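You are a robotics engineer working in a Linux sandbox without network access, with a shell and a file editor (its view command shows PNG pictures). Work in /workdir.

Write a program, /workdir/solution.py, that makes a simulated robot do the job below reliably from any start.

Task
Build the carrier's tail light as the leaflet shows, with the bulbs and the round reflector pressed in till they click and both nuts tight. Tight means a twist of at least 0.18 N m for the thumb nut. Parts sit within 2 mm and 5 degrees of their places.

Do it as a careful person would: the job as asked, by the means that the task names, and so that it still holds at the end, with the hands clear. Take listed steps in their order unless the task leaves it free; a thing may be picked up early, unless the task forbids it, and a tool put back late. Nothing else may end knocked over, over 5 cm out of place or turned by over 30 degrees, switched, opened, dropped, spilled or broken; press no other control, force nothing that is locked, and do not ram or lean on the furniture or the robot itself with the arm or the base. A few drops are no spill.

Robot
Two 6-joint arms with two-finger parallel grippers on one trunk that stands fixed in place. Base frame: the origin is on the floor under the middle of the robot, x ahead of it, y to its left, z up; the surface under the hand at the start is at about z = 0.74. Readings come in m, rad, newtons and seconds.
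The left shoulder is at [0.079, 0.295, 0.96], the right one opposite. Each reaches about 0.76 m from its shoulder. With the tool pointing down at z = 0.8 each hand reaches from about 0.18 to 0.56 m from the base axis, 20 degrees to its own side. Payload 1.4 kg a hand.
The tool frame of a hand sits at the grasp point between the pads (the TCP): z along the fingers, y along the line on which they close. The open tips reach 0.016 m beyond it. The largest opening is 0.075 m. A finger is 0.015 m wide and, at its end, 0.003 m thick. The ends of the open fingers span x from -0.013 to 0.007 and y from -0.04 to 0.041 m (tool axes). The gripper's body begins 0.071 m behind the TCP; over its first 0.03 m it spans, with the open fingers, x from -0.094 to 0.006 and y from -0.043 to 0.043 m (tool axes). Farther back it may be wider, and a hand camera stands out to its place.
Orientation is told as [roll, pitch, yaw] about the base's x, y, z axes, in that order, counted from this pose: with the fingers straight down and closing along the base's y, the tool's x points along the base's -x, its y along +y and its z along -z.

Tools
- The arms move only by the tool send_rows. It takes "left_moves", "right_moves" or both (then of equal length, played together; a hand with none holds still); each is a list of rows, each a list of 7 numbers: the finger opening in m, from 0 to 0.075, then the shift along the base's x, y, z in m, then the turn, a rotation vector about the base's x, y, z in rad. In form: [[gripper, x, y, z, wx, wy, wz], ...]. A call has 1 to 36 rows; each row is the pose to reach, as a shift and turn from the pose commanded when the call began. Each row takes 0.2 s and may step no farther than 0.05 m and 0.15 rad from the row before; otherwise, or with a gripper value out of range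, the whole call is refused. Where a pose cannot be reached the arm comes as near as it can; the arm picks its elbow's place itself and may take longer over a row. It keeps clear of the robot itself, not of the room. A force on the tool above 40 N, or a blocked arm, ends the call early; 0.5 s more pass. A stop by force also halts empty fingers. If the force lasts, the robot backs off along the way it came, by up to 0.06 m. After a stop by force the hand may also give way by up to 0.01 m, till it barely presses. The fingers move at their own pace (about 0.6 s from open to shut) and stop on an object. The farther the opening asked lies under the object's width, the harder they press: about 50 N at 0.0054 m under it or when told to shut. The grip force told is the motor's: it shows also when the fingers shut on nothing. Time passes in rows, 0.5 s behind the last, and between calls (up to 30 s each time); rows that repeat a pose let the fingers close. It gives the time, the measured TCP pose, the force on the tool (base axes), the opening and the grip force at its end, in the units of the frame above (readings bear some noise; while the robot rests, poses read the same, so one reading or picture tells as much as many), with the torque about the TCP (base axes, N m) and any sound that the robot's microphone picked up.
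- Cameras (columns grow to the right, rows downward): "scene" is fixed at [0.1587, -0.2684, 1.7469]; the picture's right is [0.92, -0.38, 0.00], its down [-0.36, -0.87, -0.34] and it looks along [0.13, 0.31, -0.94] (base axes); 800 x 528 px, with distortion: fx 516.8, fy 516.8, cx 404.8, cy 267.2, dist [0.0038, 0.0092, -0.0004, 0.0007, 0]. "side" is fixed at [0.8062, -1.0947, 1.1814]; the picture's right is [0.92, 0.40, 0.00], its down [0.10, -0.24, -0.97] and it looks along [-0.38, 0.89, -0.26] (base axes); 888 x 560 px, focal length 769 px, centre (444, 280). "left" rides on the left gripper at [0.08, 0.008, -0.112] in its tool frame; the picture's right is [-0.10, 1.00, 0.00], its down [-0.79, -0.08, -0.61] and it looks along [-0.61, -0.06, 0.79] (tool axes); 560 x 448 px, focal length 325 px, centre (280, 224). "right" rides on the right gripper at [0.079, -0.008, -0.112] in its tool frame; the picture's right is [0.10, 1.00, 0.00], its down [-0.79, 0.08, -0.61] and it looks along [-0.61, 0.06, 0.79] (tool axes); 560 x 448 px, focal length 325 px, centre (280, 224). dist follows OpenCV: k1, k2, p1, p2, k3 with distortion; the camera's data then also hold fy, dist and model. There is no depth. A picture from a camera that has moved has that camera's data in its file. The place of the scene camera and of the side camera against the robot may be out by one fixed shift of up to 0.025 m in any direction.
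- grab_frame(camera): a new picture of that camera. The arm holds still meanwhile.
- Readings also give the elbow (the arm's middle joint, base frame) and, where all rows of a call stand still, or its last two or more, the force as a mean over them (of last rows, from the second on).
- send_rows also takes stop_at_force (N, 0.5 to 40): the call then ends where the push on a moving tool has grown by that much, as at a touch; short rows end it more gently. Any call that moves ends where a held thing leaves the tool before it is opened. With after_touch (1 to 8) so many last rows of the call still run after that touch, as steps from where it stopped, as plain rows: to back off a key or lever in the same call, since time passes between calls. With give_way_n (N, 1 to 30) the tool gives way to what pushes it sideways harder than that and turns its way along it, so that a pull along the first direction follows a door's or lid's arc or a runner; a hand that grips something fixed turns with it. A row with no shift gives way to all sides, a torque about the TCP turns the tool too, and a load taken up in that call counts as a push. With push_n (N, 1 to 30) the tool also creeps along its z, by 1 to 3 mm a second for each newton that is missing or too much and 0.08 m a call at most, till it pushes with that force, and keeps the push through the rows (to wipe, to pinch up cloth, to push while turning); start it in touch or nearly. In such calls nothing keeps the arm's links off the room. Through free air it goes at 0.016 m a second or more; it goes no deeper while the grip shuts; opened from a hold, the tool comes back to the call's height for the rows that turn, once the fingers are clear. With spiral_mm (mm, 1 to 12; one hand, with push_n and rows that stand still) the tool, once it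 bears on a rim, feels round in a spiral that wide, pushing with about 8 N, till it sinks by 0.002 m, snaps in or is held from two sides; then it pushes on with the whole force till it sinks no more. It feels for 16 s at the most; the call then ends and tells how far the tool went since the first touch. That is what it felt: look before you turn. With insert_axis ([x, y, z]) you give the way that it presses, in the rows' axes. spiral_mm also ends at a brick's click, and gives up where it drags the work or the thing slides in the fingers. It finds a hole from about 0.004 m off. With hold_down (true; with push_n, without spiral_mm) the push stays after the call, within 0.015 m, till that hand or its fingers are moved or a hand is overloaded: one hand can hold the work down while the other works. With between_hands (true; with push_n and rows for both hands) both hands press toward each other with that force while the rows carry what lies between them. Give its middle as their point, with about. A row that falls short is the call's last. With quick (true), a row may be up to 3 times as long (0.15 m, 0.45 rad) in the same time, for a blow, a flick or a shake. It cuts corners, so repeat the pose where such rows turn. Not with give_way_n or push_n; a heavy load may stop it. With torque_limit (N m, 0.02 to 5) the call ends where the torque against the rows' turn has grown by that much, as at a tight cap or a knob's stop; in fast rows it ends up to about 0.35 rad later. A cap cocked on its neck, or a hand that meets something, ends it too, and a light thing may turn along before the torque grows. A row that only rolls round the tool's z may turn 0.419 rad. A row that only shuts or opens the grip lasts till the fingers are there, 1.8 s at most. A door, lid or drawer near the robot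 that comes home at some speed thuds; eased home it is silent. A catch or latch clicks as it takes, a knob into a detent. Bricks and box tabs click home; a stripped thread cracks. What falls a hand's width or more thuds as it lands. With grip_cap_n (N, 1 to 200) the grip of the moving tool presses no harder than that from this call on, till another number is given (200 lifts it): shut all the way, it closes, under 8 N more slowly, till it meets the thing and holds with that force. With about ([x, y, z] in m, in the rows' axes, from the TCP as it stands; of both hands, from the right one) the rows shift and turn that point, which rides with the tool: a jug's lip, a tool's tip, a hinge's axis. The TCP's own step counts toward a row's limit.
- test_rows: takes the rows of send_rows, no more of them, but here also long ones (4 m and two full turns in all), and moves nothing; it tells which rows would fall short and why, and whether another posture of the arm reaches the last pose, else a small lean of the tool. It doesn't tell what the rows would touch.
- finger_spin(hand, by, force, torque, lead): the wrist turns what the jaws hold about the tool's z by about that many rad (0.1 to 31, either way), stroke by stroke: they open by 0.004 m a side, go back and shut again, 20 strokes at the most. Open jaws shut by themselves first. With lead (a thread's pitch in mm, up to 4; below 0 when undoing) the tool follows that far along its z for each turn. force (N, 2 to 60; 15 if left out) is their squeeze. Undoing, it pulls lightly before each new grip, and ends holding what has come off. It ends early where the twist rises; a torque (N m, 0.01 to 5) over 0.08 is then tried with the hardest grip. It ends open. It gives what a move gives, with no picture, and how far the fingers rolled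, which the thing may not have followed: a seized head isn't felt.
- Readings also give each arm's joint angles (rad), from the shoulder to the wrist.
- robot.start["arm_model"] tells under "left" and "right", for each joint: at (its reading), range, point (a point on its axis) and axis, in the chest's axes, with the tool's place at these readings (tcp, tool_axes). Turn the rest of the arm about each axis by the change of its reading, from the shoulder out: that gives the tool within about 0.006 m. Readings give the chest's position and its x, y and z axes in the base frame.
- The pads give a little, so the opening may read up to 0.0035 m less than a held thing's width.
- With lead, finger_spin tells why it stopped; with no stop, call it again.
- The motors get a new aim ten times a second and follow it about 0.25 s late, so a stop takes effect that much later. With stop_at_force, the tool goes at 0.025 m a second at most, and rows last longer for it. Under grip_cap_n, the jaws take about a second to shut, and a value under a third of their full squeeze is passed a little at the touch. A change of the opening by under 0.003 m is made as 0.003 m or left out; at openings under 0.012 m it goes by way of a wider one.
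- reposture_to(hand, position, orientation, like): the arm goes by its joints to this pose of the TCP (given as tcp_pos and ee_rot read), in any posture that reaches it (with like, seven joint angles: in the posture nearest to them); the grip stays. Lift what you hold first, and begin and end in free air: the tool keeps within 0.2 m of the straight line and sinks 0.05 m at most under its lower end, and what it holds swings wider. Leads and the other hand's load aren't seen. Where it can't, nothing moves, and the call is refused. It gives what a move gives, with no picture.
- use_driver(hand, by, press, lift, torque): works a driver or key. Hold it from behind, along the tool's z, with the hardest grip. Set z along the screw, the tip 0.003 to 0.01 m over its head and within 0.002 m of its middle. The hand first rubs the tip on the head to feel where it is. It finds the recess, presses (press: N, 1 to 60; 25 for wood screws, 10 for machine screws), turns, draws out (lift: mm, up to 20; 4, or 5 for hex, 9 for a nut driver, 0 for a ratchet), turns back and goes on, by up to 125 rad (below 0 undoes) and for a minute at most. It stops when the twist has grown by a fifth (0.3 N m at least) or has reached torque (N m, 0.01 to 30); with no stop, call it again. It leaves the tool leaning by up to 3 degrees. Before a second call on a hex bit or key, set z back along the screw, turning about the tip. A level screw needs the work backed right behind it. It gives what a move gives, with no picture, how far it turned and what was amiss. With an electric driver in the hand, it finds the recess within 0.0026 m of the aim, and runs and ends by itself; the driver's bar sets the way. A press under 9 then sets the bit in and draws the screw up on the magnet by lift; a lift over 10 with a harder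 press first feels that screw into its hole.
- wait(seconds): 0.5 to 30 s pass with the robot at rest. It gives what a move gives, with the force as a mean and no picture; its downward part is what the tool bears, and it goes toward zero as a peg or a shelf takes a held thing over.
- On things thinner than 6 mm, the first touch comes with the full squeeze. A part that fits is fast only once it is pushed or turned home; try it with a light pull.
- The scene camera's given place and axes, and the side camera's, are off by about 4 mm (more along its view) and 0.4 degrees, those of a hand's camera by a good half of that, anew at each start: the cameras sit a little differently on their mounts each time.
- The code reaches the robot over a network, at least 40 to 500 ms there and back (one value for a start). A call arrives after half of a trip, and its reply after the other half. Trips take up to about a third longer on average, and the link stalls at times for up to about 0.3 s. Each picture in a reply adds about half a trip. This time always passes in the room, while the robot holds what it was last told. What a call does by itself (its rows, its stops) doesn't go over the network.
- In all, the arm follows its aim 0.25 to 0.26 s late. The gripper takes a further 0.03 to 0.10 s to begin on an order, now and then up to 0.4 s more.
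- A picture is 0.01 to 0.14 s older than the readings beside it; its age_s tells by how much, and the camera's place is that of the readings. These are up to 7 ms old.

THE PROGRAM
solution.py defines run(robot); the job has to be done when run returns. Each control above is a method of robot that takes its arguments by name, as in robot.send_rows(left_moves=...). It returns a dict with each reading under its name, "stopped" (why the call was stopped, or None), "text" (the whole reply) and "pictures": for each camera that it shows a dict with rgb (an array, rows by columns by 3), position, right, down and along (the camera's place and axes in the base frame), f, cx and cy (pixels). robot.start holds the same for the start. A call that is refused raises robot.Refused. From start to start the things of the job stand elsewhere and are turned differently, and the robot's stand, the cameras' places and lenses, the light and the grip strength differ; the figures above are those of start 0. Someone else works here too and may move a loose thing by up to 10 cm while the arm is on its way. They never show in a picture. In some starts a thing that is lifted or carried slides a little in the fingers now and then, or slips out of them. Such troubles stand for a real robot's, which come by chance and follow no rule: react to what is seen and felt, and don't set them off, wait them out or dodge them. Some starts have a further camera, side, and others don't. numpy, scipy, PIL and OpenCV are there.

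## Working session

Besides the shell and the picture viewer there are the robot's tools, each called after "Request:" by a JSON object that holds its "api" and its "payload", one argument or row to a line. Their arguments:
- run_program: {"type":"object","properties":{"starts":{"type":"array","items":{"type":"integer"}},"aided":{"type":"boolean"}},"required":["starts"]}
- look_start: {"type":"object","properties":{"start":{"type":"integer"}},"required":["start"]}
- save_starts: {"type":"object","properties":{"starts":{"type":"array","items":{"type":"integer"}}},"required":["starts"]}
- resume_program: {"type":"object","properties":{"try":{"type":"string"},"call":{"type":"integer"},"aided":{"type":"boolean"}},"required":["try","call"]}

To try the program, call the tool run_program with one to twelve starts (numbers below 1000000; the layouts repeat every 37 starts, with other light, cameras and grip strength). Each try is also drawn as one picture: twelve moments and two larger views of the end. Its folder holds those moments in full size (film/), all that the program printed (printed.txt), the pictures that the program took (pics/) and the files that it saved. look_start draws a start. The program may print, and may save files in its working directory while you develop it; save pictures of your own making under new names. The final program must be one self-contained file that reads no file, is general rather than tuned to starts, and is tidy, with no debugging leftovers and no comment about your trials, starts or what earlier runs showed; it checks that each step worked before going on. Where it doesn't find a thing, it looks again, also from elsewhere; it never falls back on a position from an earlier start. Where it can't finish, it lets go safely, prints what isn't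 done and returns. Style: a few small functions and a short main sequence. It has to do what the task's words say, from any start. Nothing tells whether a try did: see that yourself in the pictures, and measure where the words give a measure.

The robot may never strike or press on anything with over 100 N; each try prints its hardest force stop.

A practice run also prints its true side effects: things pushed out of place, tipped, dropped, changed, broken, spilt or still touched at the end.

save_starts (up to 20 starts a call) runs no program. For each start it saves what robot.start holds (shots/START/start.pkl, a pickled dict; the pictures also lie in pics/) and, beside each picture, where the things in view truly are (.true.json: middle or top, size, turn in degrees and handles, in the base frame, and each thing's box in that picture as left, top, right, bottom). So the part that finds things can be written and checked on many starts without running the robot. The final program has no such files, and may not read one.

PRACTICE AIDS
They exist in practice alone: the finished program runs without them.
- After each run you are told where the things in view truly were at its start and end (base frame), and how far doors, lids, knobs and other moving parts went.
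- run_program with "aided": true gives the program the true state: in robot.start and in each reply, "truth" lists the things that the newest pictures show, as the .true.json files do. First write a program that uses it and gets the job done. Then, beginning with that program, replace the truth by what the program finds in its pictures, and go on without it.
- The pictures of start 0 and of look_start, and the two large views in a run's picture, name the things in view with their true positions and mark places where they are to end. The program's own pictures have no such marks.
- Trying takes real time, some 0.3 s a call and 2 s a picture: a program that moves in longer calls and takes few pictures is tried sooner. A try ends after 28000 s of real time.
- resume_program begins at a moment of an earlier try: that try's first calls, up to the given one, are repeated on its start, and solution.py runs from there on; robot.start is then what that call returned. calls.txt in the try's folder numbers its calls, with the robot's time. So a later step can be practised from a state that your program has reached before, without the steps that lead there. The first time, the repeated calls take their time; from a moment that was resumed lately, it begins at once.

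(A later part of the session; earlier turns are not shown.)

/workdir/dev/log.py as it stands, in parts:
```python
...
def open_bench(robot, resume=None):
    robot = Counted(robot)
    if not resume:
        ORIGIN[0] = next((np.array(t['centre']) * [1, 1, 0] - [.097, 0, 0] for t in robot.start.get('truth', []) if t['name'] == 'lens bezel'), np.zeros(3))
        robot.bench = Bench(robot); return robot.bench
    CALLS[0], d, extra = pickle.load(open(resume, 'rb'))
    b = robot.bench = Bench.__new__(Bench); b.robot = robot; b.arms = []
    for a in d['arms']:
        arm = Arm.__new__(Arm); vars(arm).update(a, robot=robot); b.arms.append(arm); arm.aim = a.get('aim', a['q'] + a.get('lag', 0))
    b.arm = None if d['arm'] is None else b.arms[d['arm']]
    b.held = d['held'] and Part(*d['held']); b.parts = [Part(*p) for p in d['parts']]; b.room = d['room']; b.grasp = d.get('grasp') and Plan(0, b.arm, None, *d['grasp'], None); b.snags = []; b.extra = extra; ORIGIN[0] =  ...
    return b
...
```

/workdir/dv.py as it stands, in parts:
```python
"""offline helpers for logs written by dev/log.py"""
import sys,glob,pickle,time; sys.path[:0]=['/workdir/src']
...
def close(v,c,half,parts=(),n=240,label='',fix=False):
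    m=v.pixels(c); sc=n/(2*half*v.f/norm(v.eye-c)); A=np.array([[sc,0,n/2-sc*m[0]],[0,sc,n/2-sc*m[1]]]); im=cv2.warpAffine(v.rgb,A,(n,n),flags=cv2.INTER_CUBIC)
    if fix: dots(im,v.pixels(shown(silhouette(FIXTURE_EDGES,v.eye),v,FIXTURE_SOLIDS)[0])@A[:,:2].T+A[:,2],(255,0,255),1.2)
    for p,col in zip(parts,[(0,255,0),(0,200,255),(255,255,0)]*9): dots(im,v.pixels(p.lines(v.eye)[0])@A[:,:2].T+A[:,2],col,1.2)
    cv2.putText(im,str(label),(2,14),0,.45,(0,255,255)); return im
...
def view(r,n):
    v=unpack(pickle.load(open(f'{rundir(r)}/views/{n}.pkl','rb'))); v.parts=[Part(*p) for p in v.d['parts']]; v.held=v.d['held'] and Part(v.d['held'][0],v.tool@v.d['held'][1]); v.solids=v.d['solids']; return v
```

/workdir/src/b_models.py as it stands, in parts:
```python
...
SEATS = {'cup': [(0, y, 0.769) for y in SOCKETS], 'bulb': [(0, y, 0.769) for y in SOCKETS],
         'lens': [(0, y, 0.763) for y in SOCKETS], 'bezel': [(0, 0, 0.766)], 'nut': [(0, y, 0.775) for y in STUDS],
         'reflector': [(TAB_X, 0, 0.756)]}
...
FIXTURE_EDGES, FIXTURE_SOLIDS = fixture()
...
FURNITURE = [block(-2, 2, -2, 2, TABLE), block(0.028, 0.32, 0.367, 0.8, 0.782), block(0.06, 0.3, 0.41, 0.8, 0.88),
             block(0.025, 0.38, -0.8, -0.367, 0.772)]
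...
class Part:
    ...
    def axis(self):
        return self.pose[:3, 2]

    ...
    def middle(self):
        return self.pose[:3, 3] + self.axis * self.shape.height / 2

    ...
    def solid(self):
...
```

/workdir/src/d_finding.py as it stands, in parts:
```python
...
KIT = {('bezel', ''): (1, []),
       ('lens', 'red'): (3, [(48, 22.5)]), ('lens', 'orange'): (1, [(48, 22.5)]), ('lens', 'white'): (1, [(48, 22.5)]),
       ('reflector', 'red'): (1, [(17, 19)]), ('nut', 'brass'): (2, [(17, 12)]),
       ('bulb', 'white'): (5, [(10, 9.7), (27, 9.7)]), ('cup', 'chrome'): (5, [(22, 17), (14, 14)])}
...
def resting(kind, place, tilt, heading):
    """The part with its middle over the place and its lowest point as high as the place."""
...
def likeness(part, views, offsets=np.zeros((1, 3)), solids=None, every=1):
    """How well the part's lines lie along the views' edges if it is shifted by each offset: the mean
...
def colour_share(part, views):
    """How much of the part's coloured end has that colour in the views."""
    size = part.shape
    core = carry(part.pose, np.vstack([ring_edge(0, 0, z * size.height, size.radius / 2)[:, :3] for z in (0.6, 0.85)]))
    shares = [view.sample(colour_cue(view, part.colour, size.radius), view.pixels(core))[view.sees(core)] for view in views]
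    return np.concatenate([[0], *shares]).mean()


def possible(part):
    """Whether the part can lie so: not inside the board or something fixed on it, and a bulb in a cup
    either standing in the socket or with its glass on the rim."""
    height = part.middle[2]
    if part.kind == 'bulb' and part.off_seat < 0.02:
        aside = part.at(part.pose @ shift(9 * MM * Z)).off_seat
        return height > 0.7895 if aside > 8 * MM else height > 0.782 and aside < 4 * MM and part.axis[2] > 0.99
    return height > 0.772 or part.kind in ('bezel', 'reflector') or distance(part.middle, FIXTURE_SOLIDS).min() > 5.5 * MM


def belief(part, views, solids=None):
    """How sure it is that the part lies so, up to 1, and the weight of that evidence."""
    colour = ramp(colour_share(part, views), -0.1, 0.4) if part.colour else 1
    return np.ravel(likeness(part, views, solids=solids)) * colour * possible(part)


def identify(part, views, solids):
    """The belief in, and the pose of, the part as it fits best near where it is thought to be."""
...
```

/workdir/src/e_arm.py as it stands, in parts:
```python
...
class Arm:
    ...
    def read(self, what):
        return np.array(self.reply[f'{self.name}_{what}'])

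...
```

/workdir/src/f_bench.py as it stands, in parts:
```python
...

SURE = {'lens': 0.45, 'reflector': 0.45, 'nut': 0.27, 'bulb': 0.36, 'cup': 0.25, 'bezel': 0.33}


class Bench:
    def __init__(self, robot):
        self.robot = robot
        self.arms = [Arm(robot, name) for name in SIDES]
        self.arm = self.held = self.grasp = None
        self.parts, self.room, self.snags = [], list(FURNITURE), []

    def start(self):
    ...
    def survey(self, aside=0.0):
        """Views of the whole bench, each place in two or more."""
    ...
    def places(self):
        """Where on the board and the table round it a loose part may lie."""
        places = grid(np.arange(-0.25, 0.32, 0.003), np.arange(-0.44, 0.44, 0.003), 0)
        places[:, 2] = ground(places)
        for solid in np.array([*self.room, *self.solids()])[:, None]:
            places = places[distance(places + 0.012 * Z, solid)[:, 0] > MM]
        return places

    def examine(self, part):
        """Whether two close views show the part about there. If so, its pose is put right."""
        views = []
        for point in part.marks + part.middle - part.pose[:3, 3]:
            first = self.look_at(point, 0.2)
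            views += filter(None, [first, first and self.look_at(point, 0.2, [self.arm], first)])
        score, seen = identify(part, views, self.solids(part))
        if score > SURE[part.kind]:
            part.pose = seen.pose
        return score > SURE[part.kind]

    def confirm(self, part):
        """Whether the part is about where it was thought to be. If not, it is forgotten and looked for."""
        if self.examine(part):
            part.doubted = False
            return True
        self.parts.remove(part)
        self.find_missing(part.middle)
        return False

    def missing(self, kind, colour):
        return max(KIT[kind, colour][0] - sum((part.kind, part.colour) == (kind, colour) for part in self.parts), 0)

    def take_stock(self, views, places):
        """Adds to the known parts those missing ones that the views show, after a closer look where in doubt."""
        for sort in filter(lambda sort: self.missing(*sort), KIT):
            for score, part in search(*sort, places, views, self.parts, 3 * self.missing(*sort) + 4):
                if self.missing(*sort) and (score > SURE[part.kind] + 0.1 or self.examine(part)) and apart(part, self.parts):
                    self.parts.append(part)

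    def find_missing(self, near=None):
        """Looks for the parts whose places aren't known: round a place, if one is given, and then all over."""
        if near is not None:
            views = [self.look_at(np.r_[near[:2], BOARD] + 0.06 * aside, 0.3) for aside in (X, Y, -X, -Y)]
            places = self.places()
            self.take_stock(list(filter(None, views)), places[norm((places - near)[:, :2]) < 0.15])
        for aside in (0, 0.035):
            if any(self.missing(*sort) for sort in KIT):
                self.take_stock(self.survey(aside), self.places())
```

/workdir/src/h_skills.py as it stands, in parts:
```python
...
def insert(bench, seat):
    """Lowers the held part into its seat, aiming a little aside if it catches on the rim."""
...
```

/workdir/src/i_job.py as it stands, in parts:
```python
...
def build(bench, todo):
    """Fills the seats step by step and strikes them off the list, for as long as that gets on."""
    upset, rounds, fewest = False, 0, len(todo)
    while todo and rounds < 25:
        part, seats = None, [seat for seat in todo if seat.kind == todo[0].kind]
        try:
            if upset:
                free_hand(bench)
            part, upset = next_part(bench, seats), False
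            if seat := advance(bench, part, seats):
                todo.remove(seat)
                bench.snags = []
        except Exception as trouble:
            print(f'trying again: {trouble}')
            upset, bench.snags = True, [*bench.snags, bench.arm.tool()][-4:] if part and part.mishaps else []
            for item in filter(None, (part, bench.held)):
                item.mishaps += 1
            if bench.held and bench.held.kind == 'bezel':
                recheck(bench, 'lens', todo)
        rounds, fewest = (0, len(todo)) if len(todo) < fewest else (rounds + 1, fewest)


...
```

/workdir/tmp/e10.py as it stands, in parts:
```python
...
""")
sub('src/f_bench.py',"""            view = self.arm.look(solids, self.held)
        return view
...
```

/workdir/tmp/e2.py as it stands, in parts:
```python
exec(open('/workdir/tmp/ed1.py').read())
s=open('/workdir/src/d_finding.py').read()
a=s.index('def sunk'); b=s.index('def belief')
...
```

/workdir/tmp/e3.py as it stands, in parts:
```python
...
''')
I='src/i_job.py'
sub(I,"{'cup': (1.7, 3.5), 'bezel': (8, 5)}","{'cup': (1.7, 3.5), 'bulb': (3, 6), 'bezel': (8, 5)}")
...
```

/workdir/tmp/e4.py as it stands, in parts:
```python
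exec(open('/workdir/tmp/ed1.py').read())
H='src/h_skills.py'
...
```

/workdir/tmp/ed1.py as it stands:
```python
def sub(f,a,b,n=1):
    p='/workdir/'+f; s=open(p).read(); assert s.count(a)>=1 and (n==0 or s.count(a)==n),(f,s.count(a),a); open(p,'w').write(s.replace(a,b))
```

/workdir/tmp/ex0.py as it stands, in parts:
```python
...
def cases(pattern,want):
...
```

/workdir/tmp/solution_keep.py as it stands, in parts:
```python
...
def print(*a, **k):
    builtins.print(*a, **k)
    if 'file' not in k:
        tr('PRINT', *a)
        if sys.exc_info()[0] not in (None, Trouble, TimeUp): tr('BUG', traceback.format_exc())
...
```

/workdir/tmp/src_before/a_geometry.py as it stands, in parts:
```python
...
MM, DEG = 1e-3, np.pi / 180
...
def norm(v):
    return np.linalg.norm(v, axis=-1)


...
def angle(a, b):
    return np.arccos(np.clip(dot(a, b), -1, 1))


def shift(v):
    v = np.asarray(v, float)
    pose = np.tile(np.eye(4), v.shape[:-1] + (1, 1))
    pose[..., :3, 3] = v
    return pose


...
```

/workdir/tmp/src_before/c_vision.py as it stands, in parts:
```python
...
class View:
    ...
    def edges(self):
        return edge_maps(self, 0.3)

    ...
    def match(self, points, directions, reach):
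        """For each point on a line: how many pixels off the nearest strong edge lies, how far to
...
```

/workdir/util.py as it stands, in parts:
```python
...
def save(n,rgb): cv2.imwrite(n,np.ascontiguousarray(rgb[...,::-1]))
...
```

View /workdir/tmp/show.png

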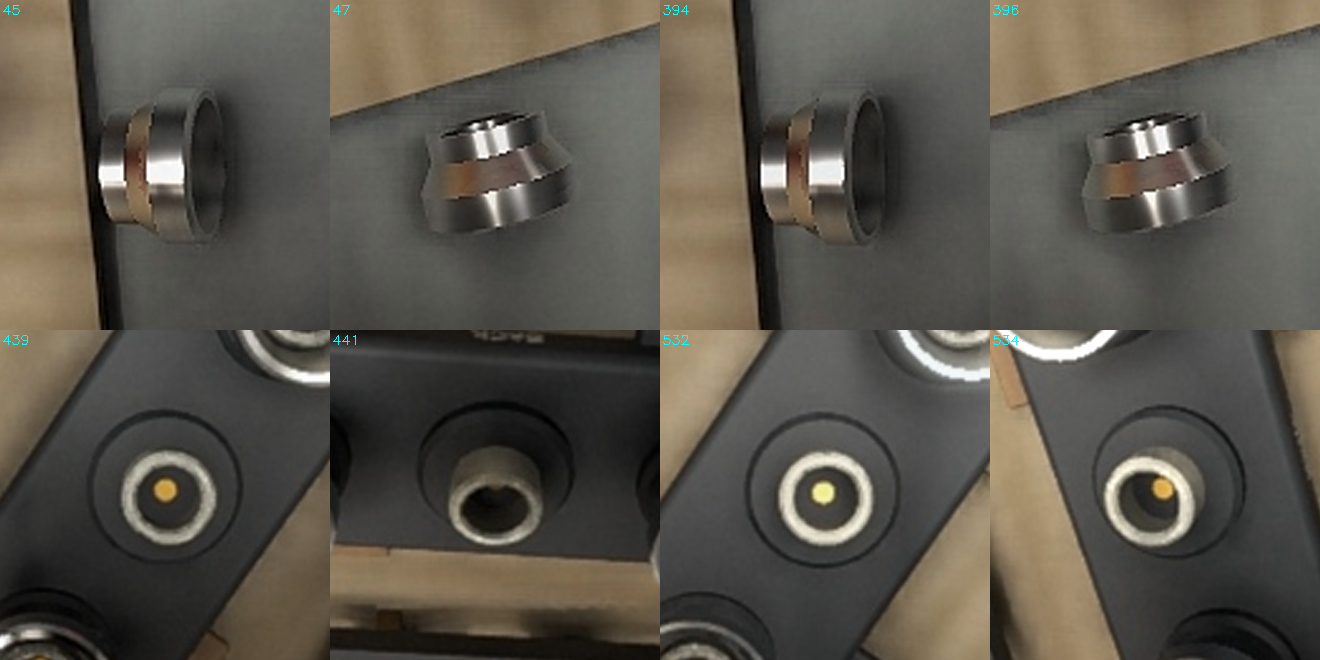

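```bash
cd /workdir && cat > tmp/cs.py <<'E'
import glob,re,numpy as np,collections,sys
rows=[]
for d in sorted(glob.glob('runs/03[2-9]_*')+glob.glob('runs/04*')):
    try: L=open(d+'/trace.txt').read().split('\n')
    except: continue
    for l in L:
        m=re.match(r'   (examined|EXAMINE FAILED) (\w+) (\w*) \[([^\]]*)\] tilt (\d+) belief (\S+) moved (\S+) (.*)',l)
        if not m: continue
        mid=np.array(m.group(4).split(),float); T=re.findall(r'\[([-\d. ]+)\] t(\d+)',m.group(8))
        e=min([np.linalg.norm(np.array(t[0].split(),float)-mid) for t in T] or [99])
        seat=abs(mid[0])<15 and min(abs(mid[1]-56*k) for k in range(-2,3))<15
        rows.append((m.group(2),m.group(3),seat,int(m.group(5)),float(m.group(6)),e,mid,d[5:]))
for kind in ('cup','bulb','lens'):
  for name,f in (('seat',lambda r:r[2]),('upright',lambda r:not r[2] and r[3]<40),('lying',lambda r:not r[2] and r[3]>=40)):
    for true in (1,0):
        b=np.array([r[4] for r in rows if r[0]==kind and f(r) and (r[5]<4)==true])
        if len(b): print(kind,name,'true' if true else 'false',len(b),np.percentile(b,[0,2,10,50,90,98,100]).round(2))
z=np.array([r[6][2] for r in rows if r[0]=='cup' and r[2] and r[5]<4]); print(np.percentile(z,[0,2,10,50,90,100]))
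for r in rows:
    if r[0]=='cup' and (r[5]<4 and r[4]<.31 or r[5]>=4 and r[4]>.19 and '108' not in r[7]): print(r[2:])
E
./py tmp/cs.py
cat > tmp/c1.py <<'E'
from dv import *
V=[view('041_start108',n) for n in (394,396)]
solids=np.array([*FIXTURE_SOLIDS,*[p.solid() for p in V[0].parts]])
p=replace(resting('cup',np.array([-.127,.35,.74]),0,0),colour='chrome')
s,q=identify(p,V,solids); print(s,q.middle,angle(q.axis,Z)/DEG,[likeness(q,[v])[0] for v in V],colour_share(q,V))
ims=[close(v,q.middle,.03,[q],400) for v in V]
for v in V:
    e=v.edges.max(2).clip(0,100).astype(np.uint8)*2; w=copy(v); w.rgb=np.dstack([e]*3); ims.append(close(w,q.middle,.03,[q],400))
save('tmp/show.png',sheet(ims,4))
E
./py tmp/c1.py
```

```text
cup seat true 206 [0.37 0.4  0.44 0.53 0.62 0.68 0.7 ]
cup seat false 25 [0.31 0.31 0.32 0.36 0.4  0.43 0.43]
cup upright true 265 [0.18 0.24 0.27 0.51 0.61 0.67 0.73]
cup upright false 15 [0.09 0.1  0.12 0.21 0.25 0.26 0.26]
cup lying true 17 [0.22 0.22 0.24 0.33 0.35 0.42 0.45]
cup lying false 26 [0.07 0.08 0.11 0.15 0.18 0.22 0.24]
bulb seat true 204 [0.45 0.49 0.58 0.69 0.79 0.82 0.86]
bulb seat false 6 [0.34 0.34 0.36 0.4  0.53 0.56 0.57]
bulb upright true 212 [0.5  0.51 0.54 0.65 0.75 0.83 0.85]
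bulb upright false 18 [0.02 0.04 0.1  0.2  0.3  0.41 0.43]
bulb lying true 327 [0.36 0.4  0.46 0.55 0.63 0.67 0.68]
bulb lying false 101 [0.   0.   0.   0.18 0.3  0.34 0.44]
lens seat true 237 [0.57 0.61 0.64 0.7  0.77 0.8  0.84]
lens upright true 207 [0.33 0.6  0.66 0.72 0.77 0.8  0.82]
lens upright false 1 [0.01 0.01 0.01 0.01 0.01 0.01 0.01]
lens lying false 4 [0.01 0.01 0.01 0.02 0.06 0.08 0.08]
[778.4  779.8  780.   780.4  781.35 782.5 ]
(np.False_, 71, 0.29, np.float64(0.6999999999999784), array([-55.6, 342.8, 757.3]), '032_start17')
(np.False_, 71, 0.27, np.float64(1.2727922061358048), array([-55.4, 342.5, 758.1]), '032_start17')
(np.False_, 0, 0.26, np.float64(1.4352700094407538), array([249.7, 282.4, 751.1]), '032_start30')
(np.False_, 22, 0.25, np.float64(7.4087785767965615), array([255.9, 285.8, 755.8]), '032_start30')
(np.False_, 22, 0.21, np.float64(6.232976816898925), array([252.1, 285. , 756.8]), '032_start30')
(np.False_, 1, 0.27, np.float64(1.946792233393151), array([249.3, 282.1, 751.3]), '032_start30')
(np.False_, 1, 0.24, np.float64(2.118962010041719), array([249.2, 282. , 751.5]), '032_start30')
(np.False_, 1, 0.26, np.float64(0.49999999999997724), array([250.6, 283. , 750.7]), '032_start30')
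(np.False_, 1, 0.25, np.float64(0.5385164807134356), array([251.2, 282.7, 750.6]), '032_start30')
(np.False_, 22, 0.26, np.float64(6.56429737291049), array([254.9, 285.2, 755.8]), '032_start30')
(np.False_, 22, 0.23, np.float64(6.521502894272173), array([253.6, 285.1, 756.6]), '032_start30')
(np.False_, 1, 0.27, np.float64(0.45825756949555796), array([250.9, 282.8, 750.6]), '032_start30')
(np.False_, 1, 0.24, np.float64(0.5099019513592717), array([250.7, 282.9, 750.6]), '032_start30')
(np.False_, 1, 0.24, np.float64(1.8814887722226588), array([249.3, 282.3, 751.4]), '032_start30')
(np.False_, 1, 0.29, np.float64(1.144552314225959), array([250.1, 282.3, 751.1]), '032_start30')
(np.False_, 21, 0.24, np.float64(7.06045324324153), array([254.8, 285.5, 756.4]), '032_start30')
(np.False_, 1, 0.26, np.float64(2.0639767440550263), array([249.1, 282.3, 751.4]), '032_start30')
(np.False_, 1, 0.24, np.float64(0.6480740698407755), array([250.5, 282.6, 751.1]), '032_start30')
(np.False_, 1, 0.25, np.float64(1.6401219466856642), array([250. , 281.8, 751.5]), '032_start30')
(np.False_, 1, 0.27, np.float64(2.002498439450097), array([249.6, 281.7, 751.6]), '032_start30')
(np.False_, 1, 0.26, np.float64(1.6552945357246835), array([249.8, 282.1, 751.7]), '032_start30')
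(np.False_, 0, 0.24, np.float64(3.7175260590882284), array([247.7, 284.7, 750.8]), '032_start30')
(np.False_, 1, 0.23, np.float64(1.0344080432788672), array([250.1, 282.5, 751.1]), '032_start30')
(np.False_, 69, 0.21, 99, array([196.9, 207.9, 758.1]), '032_start30')
(np.False_, 1, 0.26, np.float64(0.9000000000000057), array([250.1, 283. , 751. ]), '032_start30')
(np.False_, 1, 0.21, np.float64(1.5329709716755817), array([249.5, 283.1, 751.3]), '032_start30')
(np.False_, 1, 0.25, np.float64(0.8485281374238759), array([250.2, 282.8, 751.2]), '032_start30')
(np.False_, 0, 0.24, np.float64(1.1874342087037864), array([249.9, 282.6, 751.2]), '032_start30')
(np.False_, 1, 0.24, np.float64(0.7615773105863848), array([250.3, 282.7, 751. ]), '032_start30')
(np.False_, 79, 0.24, 99, array([176.2, 374. , 757.2]), '032_start30')
(np.False_, 0, 0.24, np.float64(4.357751713900196), array([246.7, 283.5, 750.5]), '032_start30')
(np.False_, 21, 0.25, np.float64(7.6589816555466745), array([255.8, 286.1, 756.1]), '032_start30')
(np.False_, 22, 0.23, np.float64(6.439720490828762), array([252.5, 285.1, 756.9]), '032_start30')
(np.False_, 1, 0.26, np.float64(0.8544003745317678), array([250.2, 283.3, 751. ]), '032_start30')
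(np.False_, 0, 0.25, np.float64(0.3162277660168559), array([250.7, 283.1, 751. ]), '032_start30')
(np.False_, 71, 0.3, np.float64(1.6673332000533074), array([-120. ,  350.7,  757.3]), '036_start19')
(np.False_, 1, 0.19, np.float64(2.467792535850603), array([275.8, 303. , 751.5]), '039_start85')
(np.False_, 1, 0.2, np.float64(3.263433774416156), array([276.3, 299.4, 752. ]), '039_start85')
(np.False_, 0, 0.29, np.float64(2.929163703175337), array([278.4, 304.9, 751.1]), '039_start85')
(np.False_, 1, 0.28, np.float64(1.1661903789690717), array([277. , 301.4, 751. ]), '039_start85')
(np.False_, 1, 0.18, np.float64(2.7586228448267494), array([275.5, 301. , 751.6]), '039_start85')
(np.False_, 0, 0.27, np.float64(2.0223748416156813), array([278.7, 303.8, 750.4]), '039_start85')
(np.False_, 0, 0.24, np.float64(1.3490737563232242), array([276.7, 301.7, 751.2]), '039_start85')
(np.False_, 71, 0.24, np.float64(1.0954451150103321), array([-126.6,  349.8,  758. ]), '041_start108')
(np.False_, 70, 0.23, np.float64(1.2124355652982108), array([-125.9,  350.5,  757.1]), '041_start108')
(np.False_, 70, 0.22, np.float64(1.06301458127345), array([-126. ,  350.2,  757.3]), '041_start108')
0.23015037593984963 [-0.1  0.4  0.8] 70.04911830050573 [array([0.3]), array([0.1])] 0.9855072463768116
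```

View /workdir/tmp/show.png

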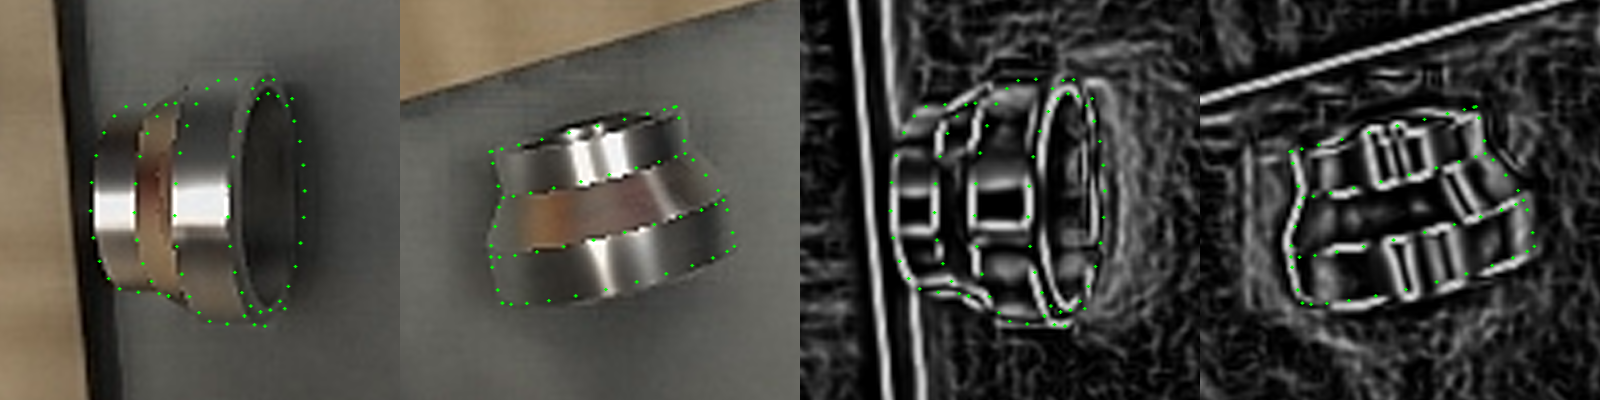

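```bash
cd /workdir && cat > tmp/e12a.py <<'E'
exec(open('/workdir/tmp/ed1.py').read())
sub('src/d_finding.py','''    """Whether the part can lie so: not inside the board or something fixed on it, and a bulb in a cup
    either standing in the socket or with its glass on the rim."""
    height = part.middle[2]
''','''    """Whether the part can lie so: not inside the board or something fixed on it, a cup at a socket no lower
    than in its seat, and a bulb in a cup either standing in the socket or with its glass on the rim."""
    height = part.middle[2]
    if part.kind == 'cup' and part.off_seat < 0.02:
        return height > 0.778
''')
E
./py tmp/e12a.py
cat > tmp/c2.py <<'E'
import sys; sys.path.insert(0,'tmp')
from ex0 import *
for run,k,p,V,solids,old,t in cases('041_start108',lambda kind,mid,run:kind=='cup' and norm((mid-SEATS[kind])[:,:2]).min()<.03):
    p=Part('cup',shift(np.array(SEATS['cup'][norm((p.middle-SEATS['cup'])[:,:2]).argmin()])),'chrome')
    s,q=identify(p,V,solids); print(k,'old %.2f new %.2f'%(old[0],s),q.middle*1e3,round(angle(q.axis,Z)/DEG),'exact %.2f'%belief(p,V,solids)[0])
E
./py tmp/c2.py
```

```text
165 old 0.70 new 0.70 [   0.2 -111.5  780.3] 0 exact 0.53
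206 old 0.56 new 0.55 [ -0.7 111.7 780.3] 1 exact 0.35
263 old 0.66 new 0.65 [  0.4  -0.4 780.3] 0 exact 0.49
306 old 0.69 new 0.69 [ -0.5  56.3 780.5] 0 exact 0.58
408 old 0.31 new 0.27 [ -9.4 -53.4 779.4] 0 exact 0.10
441 old 0.38 new 0.31 [  0.  -52.7 778.9] 20 exact 0.10
461 old 0.34 new 0.34 [ -1.5 -56.4 779.8] 22 exact 0.12
489 old 0.38 new 0.27 [ -1.5 -56.6 778.8] 23 exact 0.11
519 old 0.35 new 0.24 [ -3.7 -57.  778. ] 69 exact 0.08
534 old 0.42 new 0.38 [  0.3 -55.5 778.8] 19 exact 0.16
542 old 0.43 new 0.40 [  0.7 -55.7 778.3] 19 exact 0.16
550 old 0.34 new 0.32 [  1.2 -54.4 781.1] 22 exact 0.11
558 old 0.32 new 0.31 [ -0.4 -56.3 779.2] 21 exact 0.11
566 old 0.33 new 0.30 [ -0.7 -56.  779.8] 21 exact 0.13
574 old 0.31 new 0.34 [  1.2 -54.3 780.8] 22 exact 0.12
582 old 0.35 new 0.32 [ -0.8 -56.3 780. ] 21 exact 0.11
590 old 0.33 new 0.33 [  1.1 -54.2 780.9] 23 exact 0.12
598 old 0.32 new 0.32 [  1.1 -54.3 780.6] 22 exact 0.09
606 old 0.34 new 0.33 [  1.2 -54.3 780.7] 22 exact 0.11
619 old 0.36 new 0.25 [ -7.5 -47.8 779.7] 27 exact 0.11
652 old 0.38 new 0.30 [ -1.  -56.7 778.2] 26 exact 0.10
687 old 0.38 new 0.40 [  3.4 -55.6 778.2] 19 exact 0.18
705 old 0.39 new 0.37 [  1.2 -53.1 779.1] 18 exact 0.15
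719 old 0.40 new 0.38 [  1.3 -54.8 779.5] 20 exact 0.15
727 old 0.40 new 0.41 [  0.5 -55.7 779.2] 19 exact 0.15
735 old 0.32 new 0.32 [ -0.7 -56.2 779. ] 21 exact 0.13
759 old 0.40 new 0.22 [ -6.9 -48.5 779.2] 24 exact 0.10
778 old 0.37 new 0.30 [ -1.  -56.5 778.4] 23 exact 0.13
814 old 0.40 new 0.38 [  1.3 -59.3 778. ] 19 exact 0.18
```

```bash
cd /workdir && cat > tmp/e12b.py <<'E'
exec(open('/workdir/tmp/ed1.py').read())
sub('src/d_finding.py','''        return height > 0.778
''','''        return height > (0.778 + 0.016 * norm(part.axis[:2]) if part.off_seat < 4 * MM else 0.786)
''')
sub('src/d_finding.py','''a cup at a socket no lower
    than in its seat, and a bulb in a cup either standing in the socket or with its glass on the rim."""''','''a cup at a socket either
    round it or on top of it, and a bulb in a cup either standing in the socket or with its glass on the rim."""''')
E
./py tmp/e12b.py; ./py tmp/c2.py | awk '{printf "%s | ", $0} NR%2==0 {print ""}'; echo; ./py tmp/ex0.py '0[34][69]_*' cup | tail
```

```text
165 old 0.70 new 0.70 [   0.2 -111.5  780.3] 0 exact 0.53 | 206 old 0.56 new 0.55 [ -0.7 111.7 780.3] 1 exact 0.35 | 
263 old 0.66 new 0.65 [  0.4  -0.4 780.3] 0 exact 0.49 | 306 old 0.69 new 0.69 [ -0.5  56.3 780.5] 0 exact 0.58 | 
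408 old 0.31 new 0.08 [  0.8 -56.  779.8] 0 exact 0.10 | 441 old 0.38 new 0.11 [ -0.7 -55.5 780.2] 0 exact 0.10 | 
461 old 0.34 new 0.15 [ -0.9 -55.  780.3] 0 exact 0.12 | 489 old 0.38 new 0.31 [ -2.8 -53.4 779.6] 0 exact 0.11 | 
519 old 0.35 new 0.15 [ -1.2 -54.8 780. ] 0 exact 0.08 | 534 old 0.42 new 0.24 [  1.1 -56.4 779.6] 0 exact 0.16 | 
542 old 0.43 new 0.21 [  1.3 -56.7 779.8] 0 exact 0.16 | 550 old 0.34 new 0.14 [ -0.6 -54.7 780.2] 0 exact 0.11 | 
558 old 0.32 new 0.14 [ -0.6 -54.8 779.9] 0 exact 0.11 | 566 old 0.33 new 0.14 [ -0.7 -54.5 780.4] 0 exact 0.13 | 
574 old 0.31 new 0.14 [ -0.6 -54.7 779.9] 0 exact 0.12 | 582 old 0.35 new 0.17 [ -0.6 -54.7 779.8] 0 exact 0.11 | 
590 old 0.33 new 0.28 [ -2.2 -53.2 779.5] 0 exact 0.12 | 598 old 0.32 new 0.15 [ -0.8 -54.8 779.7] 0 exact 0.09 | 
606 old 0.34 new 0.28 [ -2.  -53.4 779.4] 0 exact 0.11 | 619 old 0.36 new 0.31 [ -2.7 -53.3 779.7] 0 exact 0.11 | 
652 old 0.38 new 0.31 [ -2.6 -53.5 779.6] 0 exact 0.10 | 687 old 0.38 new 0.22 [  1.  -56.5 779.5] 0 exact 0.18 | 
705 old 0.39 new 0.18 [ -0.5 -54.7 780.1] 0 exact 0.15 | 719 old 0.40 new 0.23 [  1.1 -56.5 779.6] 0 exact 0.15 | 
727 old 0.40 new 0.37 [  2.5 -58.  779.1] 0 exact 0.15 | 735 old 0.32 new 0.15 [ -0.6 -54.6 780.1] 0 exact 0.13 | 
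759 old 0.40 new 0.26 [ -2.8 -53.3 779.6] 0 exact 0.10 | 778 old 0.37 new 0.31 [ -2.4 -53.4 779.5] 0 exact 0.13 | 
814 old 0.40 new 0.24 [  1.  -56.4 779.9] 0 exact 0.18 | 
100 12.31434416770935
```

```bash
cd /workdir && cat > tmp/cs2.py <<'E'
import glob,re,numpy as np
from dv import SEATS,norm
rows=[]
for d in sorted(glob.glob('runs/03[2-9]_*')+glob.glob('runs/04*')):
    try: L=open(d+'/trace.txt').read().split('\n')
    except: continue
    for l in L:
        m=re.match(r'   (examined|EXAMINE FAILED) (\w+) (\w*) \[([^\]]*)\] tilt (\d+) belief (\S+) moved (\S+) (.*)',l)
        if not m: continue
        mid=np.array(m.group(4).split(),float); off=norm((mid/1e3-SEATS[m.group(2)])[:,:2]).min()*1e3
        rows.append((m.group(2),off<15,m.group(1)=='examined',float(m.group(6)),off,d[5:],mid,m.group(5)))
for kind in ('cup','nut','reflector','bezel'):
  for seat in (1,0):
    for ok in (1,0):
        b=np.array([r[3] for r in rows if r[:3]==(kind,seat,ok) and '108' not in r[5]])
        if len(b): print(kind,'seat' if seat else 'loose','ok' if ok else 'failed',len(b),np.percentile(b,[0,2,10,50,90,98,100]).round(2).tolist())
print(np.sort([r[4] for r in rows if r[:3]==('cup',1,1) and '108' not in r[5]])[-8:].round(1).tolist())
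for r in rows:
    if r[0] in('nut','reflector','bezel') and r[2] and r[3]<.4: print(r)
E
./py tmp/cs2.py
```

```text
cup seat ok 202 [0.37, 0.4, 0.44, 0.53, 0.62, 0.68, 0.7]
cup loose ok 262 [0.25, 0.26, 0.33, 0.5, 0.61, 0.66, 0.73]
cup loose failed 45 [0.07, 0.08, 0.12, 0.19, 0.24, 0.25, 0.25]
nut seat ok 158 [0.43, 0.6, 0.64, 0.74, 0.79, 0.82, 0.83]
nut loose ok 154 [0.31, 0.33, 0.41, 0.68, 0.76, 0.81, 0.83]
nut loose failed 6 [0.0, 0.0, 0.0, 0.0, 0.0, 0.0, 0.0]
reflector seat ok 36 [0.74, 0.74, 0.78, 0.83, 0.88, 0.89, 0.89]
reflector loose ok 46 [0.69, 0.7, 0.73, 0.78, 0.82, 0.85, 0.87]
reflector loose failed 1 [0.01, 0.01, 0.01, 0.01, 0.01, 0.01, 0.01]
bezel seat ok 37 [0.39, 0.4, 0.41, 0.55, 0.62, 0.66, 0.69]
bezel loose ok 63 [0.53, 0.56, 0.61, 0.7, 0.74, 0.79, 0.79]
[1.1, 1.1, 1.2, 1.2, 1.6, 2.6, 2.6, 2.9]
('bezel', np.True_, True, 0.39, np.float64(2.1587033144922905), '032_start24', array([ -0.5,  -2.1, 772.5]), '0')
('nut', np.False_, True, 0.31, np.float64(247.63077353188555), '034_start6', array([ 240. , -229. ,  750.5]), '59')
('nut', np.False_, True, 0.32, np.float64(245.5240314103693), '034_start6', array([ 237.8, -229.1,  751.5]), '60')
('nut', np.False_, True, 0.31, np.float64(247.14473492267643), '034_start6', array([ 239.6, -228.6,  751.4]), '58')
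('nut', np.False_, True, 0.33, np.float64(246.88023412172956), '034_start6', array([ 239.2, -229.1,  750.8]), '59')
('nut', np.False_, True, 0.39, np.float64(247.03127332384454), '035_start43', array([ 237.8, -234.9,  750.8]), '56')
('nut', np.False_, True, 0.37, np.float64(245.53325640328237), '035_start43', array([ 236.3, -234.7,  752.3]), '53')
('nut', np.False_, True, 0.39, np.float64(244.94352410300627), '035_start43', array([ 235.8, -234.3,  751.5]), '57')
('nut', np.False_, True, 0.37, np.float64(193.14018225113074), '036_start36', array([ 150.7, -288.8,  752.7]), '90')
('nut', np.False_, True, 0.38, np.float64(199.01939603968256), '036_start9', array([ 146.6, -302.6,  751.1]), '62')
('nut', np.False_, True, 0.35, np.float64(140.30281536733324), '041_start49', array([-107.8,  -78.2,  760.9]), '90')
('nut', np.False_, True, 0.36, np.float64(265.6850955548693), '041_start57', array([ 194.4, -349.1,  752.4]), '91')
```

```bash
cd /workdir && cat > tmp/e12c.py <<'E'
exec(open('/workdir/tmp/ed1.py').read())
sub('src/d_finding.py','if part.off_seat < 4 * MM else 0.786','if part.off_seat < 3.5 * MM else 0.786')
sub('src/f_bench.py','''        self.parts, self.room, self.snags = [], list(FURNITURE), []
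''','''        self.parts, self.room, self.snags, self.demand = [], list(FURNITURE), [], dict(SURE)
''')
sub('src/f_bench.py','''        if score > SURE[part.kind]:
            part.pose = seen.pose
        return score > SURE[part.kind]
''','''        there = score > (max(SURE[part.kind], SURE_IN_SEAT) if seen.near_seat else self.demand[part.kind])
        if there:
            part.pose = seen.pose
        return there
''')
sub('src/f_bench.py','''        """Whether the part is about where it was thought to be. If not, it is forgotten and looked for."""
        if self.examine(part):
''','''        """Whether the part is about where it was thought to be. If not, or if taking it for there
        has led to one mishap after another, it is forgotten and looked for."""
        if part.mishaps < 8 and self.examine(part):
''')
sub('src/f_bench.py','''                self.take_stock(self.survey(aside), self.places())
''','''                self.take_stock(self.survey(aside), self.places())
        for kind, _ in filter(lambda sort: self.missing(*sort), KIT):  # it may show but faintly where it lies
            self.demand[kind] = max(0.88 * self.demand[kind], 0.7 * SURE[kind])
''')
sub('src/f_bench.py','''SURE = {'lens': 0.45, 'reflector': 0.45, 'nut': 0.27, 'bulb': 0.36, 'cup': 0.25, 'bezel': 0.33}
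''','''# The belief that is enough for each kind; more at a seat, whose own round edges can pass for a part's.
SURE, SURE_IN_SEAT = {'lens': 0.45, 'reflector': 0.45, 'nut': 0.27, 'bulb': 0.36, 'cup': 0.25, 'bezel': 0.33}, 0.33
''')
sub('src/i_job.py','rounds < 25','rounds < 30')
sub('dev/log.py','b.snags = [];','b.snags = []; b.demand = dict(SURE);')
E
./py tmp/e12c.py; ./py ends.py 041; cat sm.sh; for r in 49 51 57; do echo == $r; grep -n "PRINT trying" -B7 runs/041_start$r/trace.txt | cut -c1-260; done
```

```text
#!/bin/bash
# sm.sh NNN: the notable events of each try of a batch
for d in /workdir/runs/$1_*; do echo "== $(basename $d) $(grep '^END' $d/trace.txt)"; grep -n 'BUG\|PRINT\|FAILED\|BLOCKED\|OFF \|^FIND \[\|missing \[(\|heard: [^s]\|stopped\|out of reach' $d/trace.txt | grep -v 'nut tightened' | cut -c1-${2:-170} | head -${3:-14}; done
== 49
1895- #1529 2401s send_r l n1 [-0.0 -0.1 0.1]  tcp[424.1 238.8 799.4] F[-5.4 -1.5  0.3] T0.26 w24.3/53 
1896- #1530 2402s send_r l n1 [0.1 0.4 0.1]  tcp[423.8 238.6 799.5] F[-5.1 -0.5 -3.5] T0.32 w24.3/54 
1897- #1531 2403s send_r l n1 [-0.1 -0.2 0.1]  tcp[424.0 238.5 799.7] F[-4.1 -0.6  0.5] T0.28 w24.3/53 
1898- #1532 2404s send_r l n1 [-0.1 -0.3 0.1]  tcp[424.5 238.0 799.8] F[-7.4  0.9  0.1] T0.24 w24.3/53 
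1899- #1533 2405s send_r l n1 [-0.1 -0.3 0.1]  tcp[423.8 238.1 799.8] F[-8.4 -0.8  0.2] T0.56 w24.3/53 
1900- #1534 2406s send_r l n1 [-0.1 -0.3 0.1]  tcp[424.5 237.7 800.6] F[ 5.8 -1.4  0.6] T0.56 w24.3/53 
1901- #1535 2407s send_r l n2 [0.0 0.0 0.0]  tcp[424.5 238.6 800.1] F[-0.3  0.9  0.2] T0.04 w32.2/0 left hand out of reach, approached as far as the arm can: row 1 (row 1: the arm can't take that pose from this posture; short by 0.0 m and 0.052 rad)
1902:PRINT trying again: a pose was out of reach
== 51
354-   approached [0.0 -112.0 784.4] miss [-0.4 0.2 -2.7]
355- #288 look l ok tool [-4.0 -107.2 805.9] corr [-0.1 0.0 0.1] n 170 0.85
356-   in hand cup[12.9 -0.2 21.2] ax(-44.4 0.4) moved [0.0 0.1 -0.0] belief 0.35  mid [-0.4 -111.6 792.8] tilt 1 ['cup[1.0 -113.0 792.0] t1 z[0.781, 0.804]']
357- #289 377s send_r l n2 [-1.5 2.4 -10.7]  tcp[450.6 -207.0 832.7] F[ 1.2 -1.4  0.6] T0.00 w36.6/46 
358-   step [-5.0] to mouth [-1.4 1.9 -6.7]
359- #290 378s send_r l n2 [-1.7 1.8 -12.9]  tcp[451.0 -207.5 827.0] F[-3.7  4.1  4.7] T0.04 w36.6/45 
360- #291 380s send_r l n1 [0.2 -0.2 -3.3]  tcp[451.4 -207.8 829.0] F[-0.3  0.2 -1.4] T-0.02 w36.6/45 stops so far: 1 | stopped in row 1 (left hand): the arm was blocked; the commanded pose is now the measured one
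361:PRINT trying again: stopped in row 1 (left hand): the arm was blocked; the commanded pose is now the measured one
== 57
1878- #1527 2680s send_r r n1 [-2.1 -0.8 -1.4]  tcp[667.8 -215.2 774.8] F[ 1.3  0.2 -1.5] T0.08 w34.0/0 
1879-   approached [248.7 -285.1 753.8] miss [-0.2 0.4 -0.7]
1880- #1528 2683s send_r r n2 [0.0 0.0 0.0] {'grip_cap_n': 40} tcp[666.5 -215.5 774.5] F[-4.1  0.8 -0.3] T-0.01 w24.4/34 
1881- #1529 2684s send_r r n3 [2.5 0.3 34.0]  tcp[664.9 -215.7 798.0] F[-0.4  0.1 -1.6] T0.00 w24.4/34 
1882- #1530 look r UNLOCATED tool [239.8 -290.2 785.8] corr [0.0 0.0 0.0] n 0 0.00
1883-   in hand nut[6.9 0.2 23.4] ax(-39.8 0.6) moved [0.0 0.3 -0.1] belief 0.46  mid [246.6 -283.8 772.6] tilt 2 []
1884- #1531 2688s send_r r n23 [-377.2 377.0 -16.4]  tcp[615.3 -184.6 915.4] F[-0.1 -0.1 -0.7] T-0.01 w0.0/24 stopped in row 5 (right hand): the held thing left the tool; the commanded pose is now the measured one
1885:PRINT trying again: stopped in row 5 (right hand): the held thing left the tool; the commanded pose is now the measured one
```

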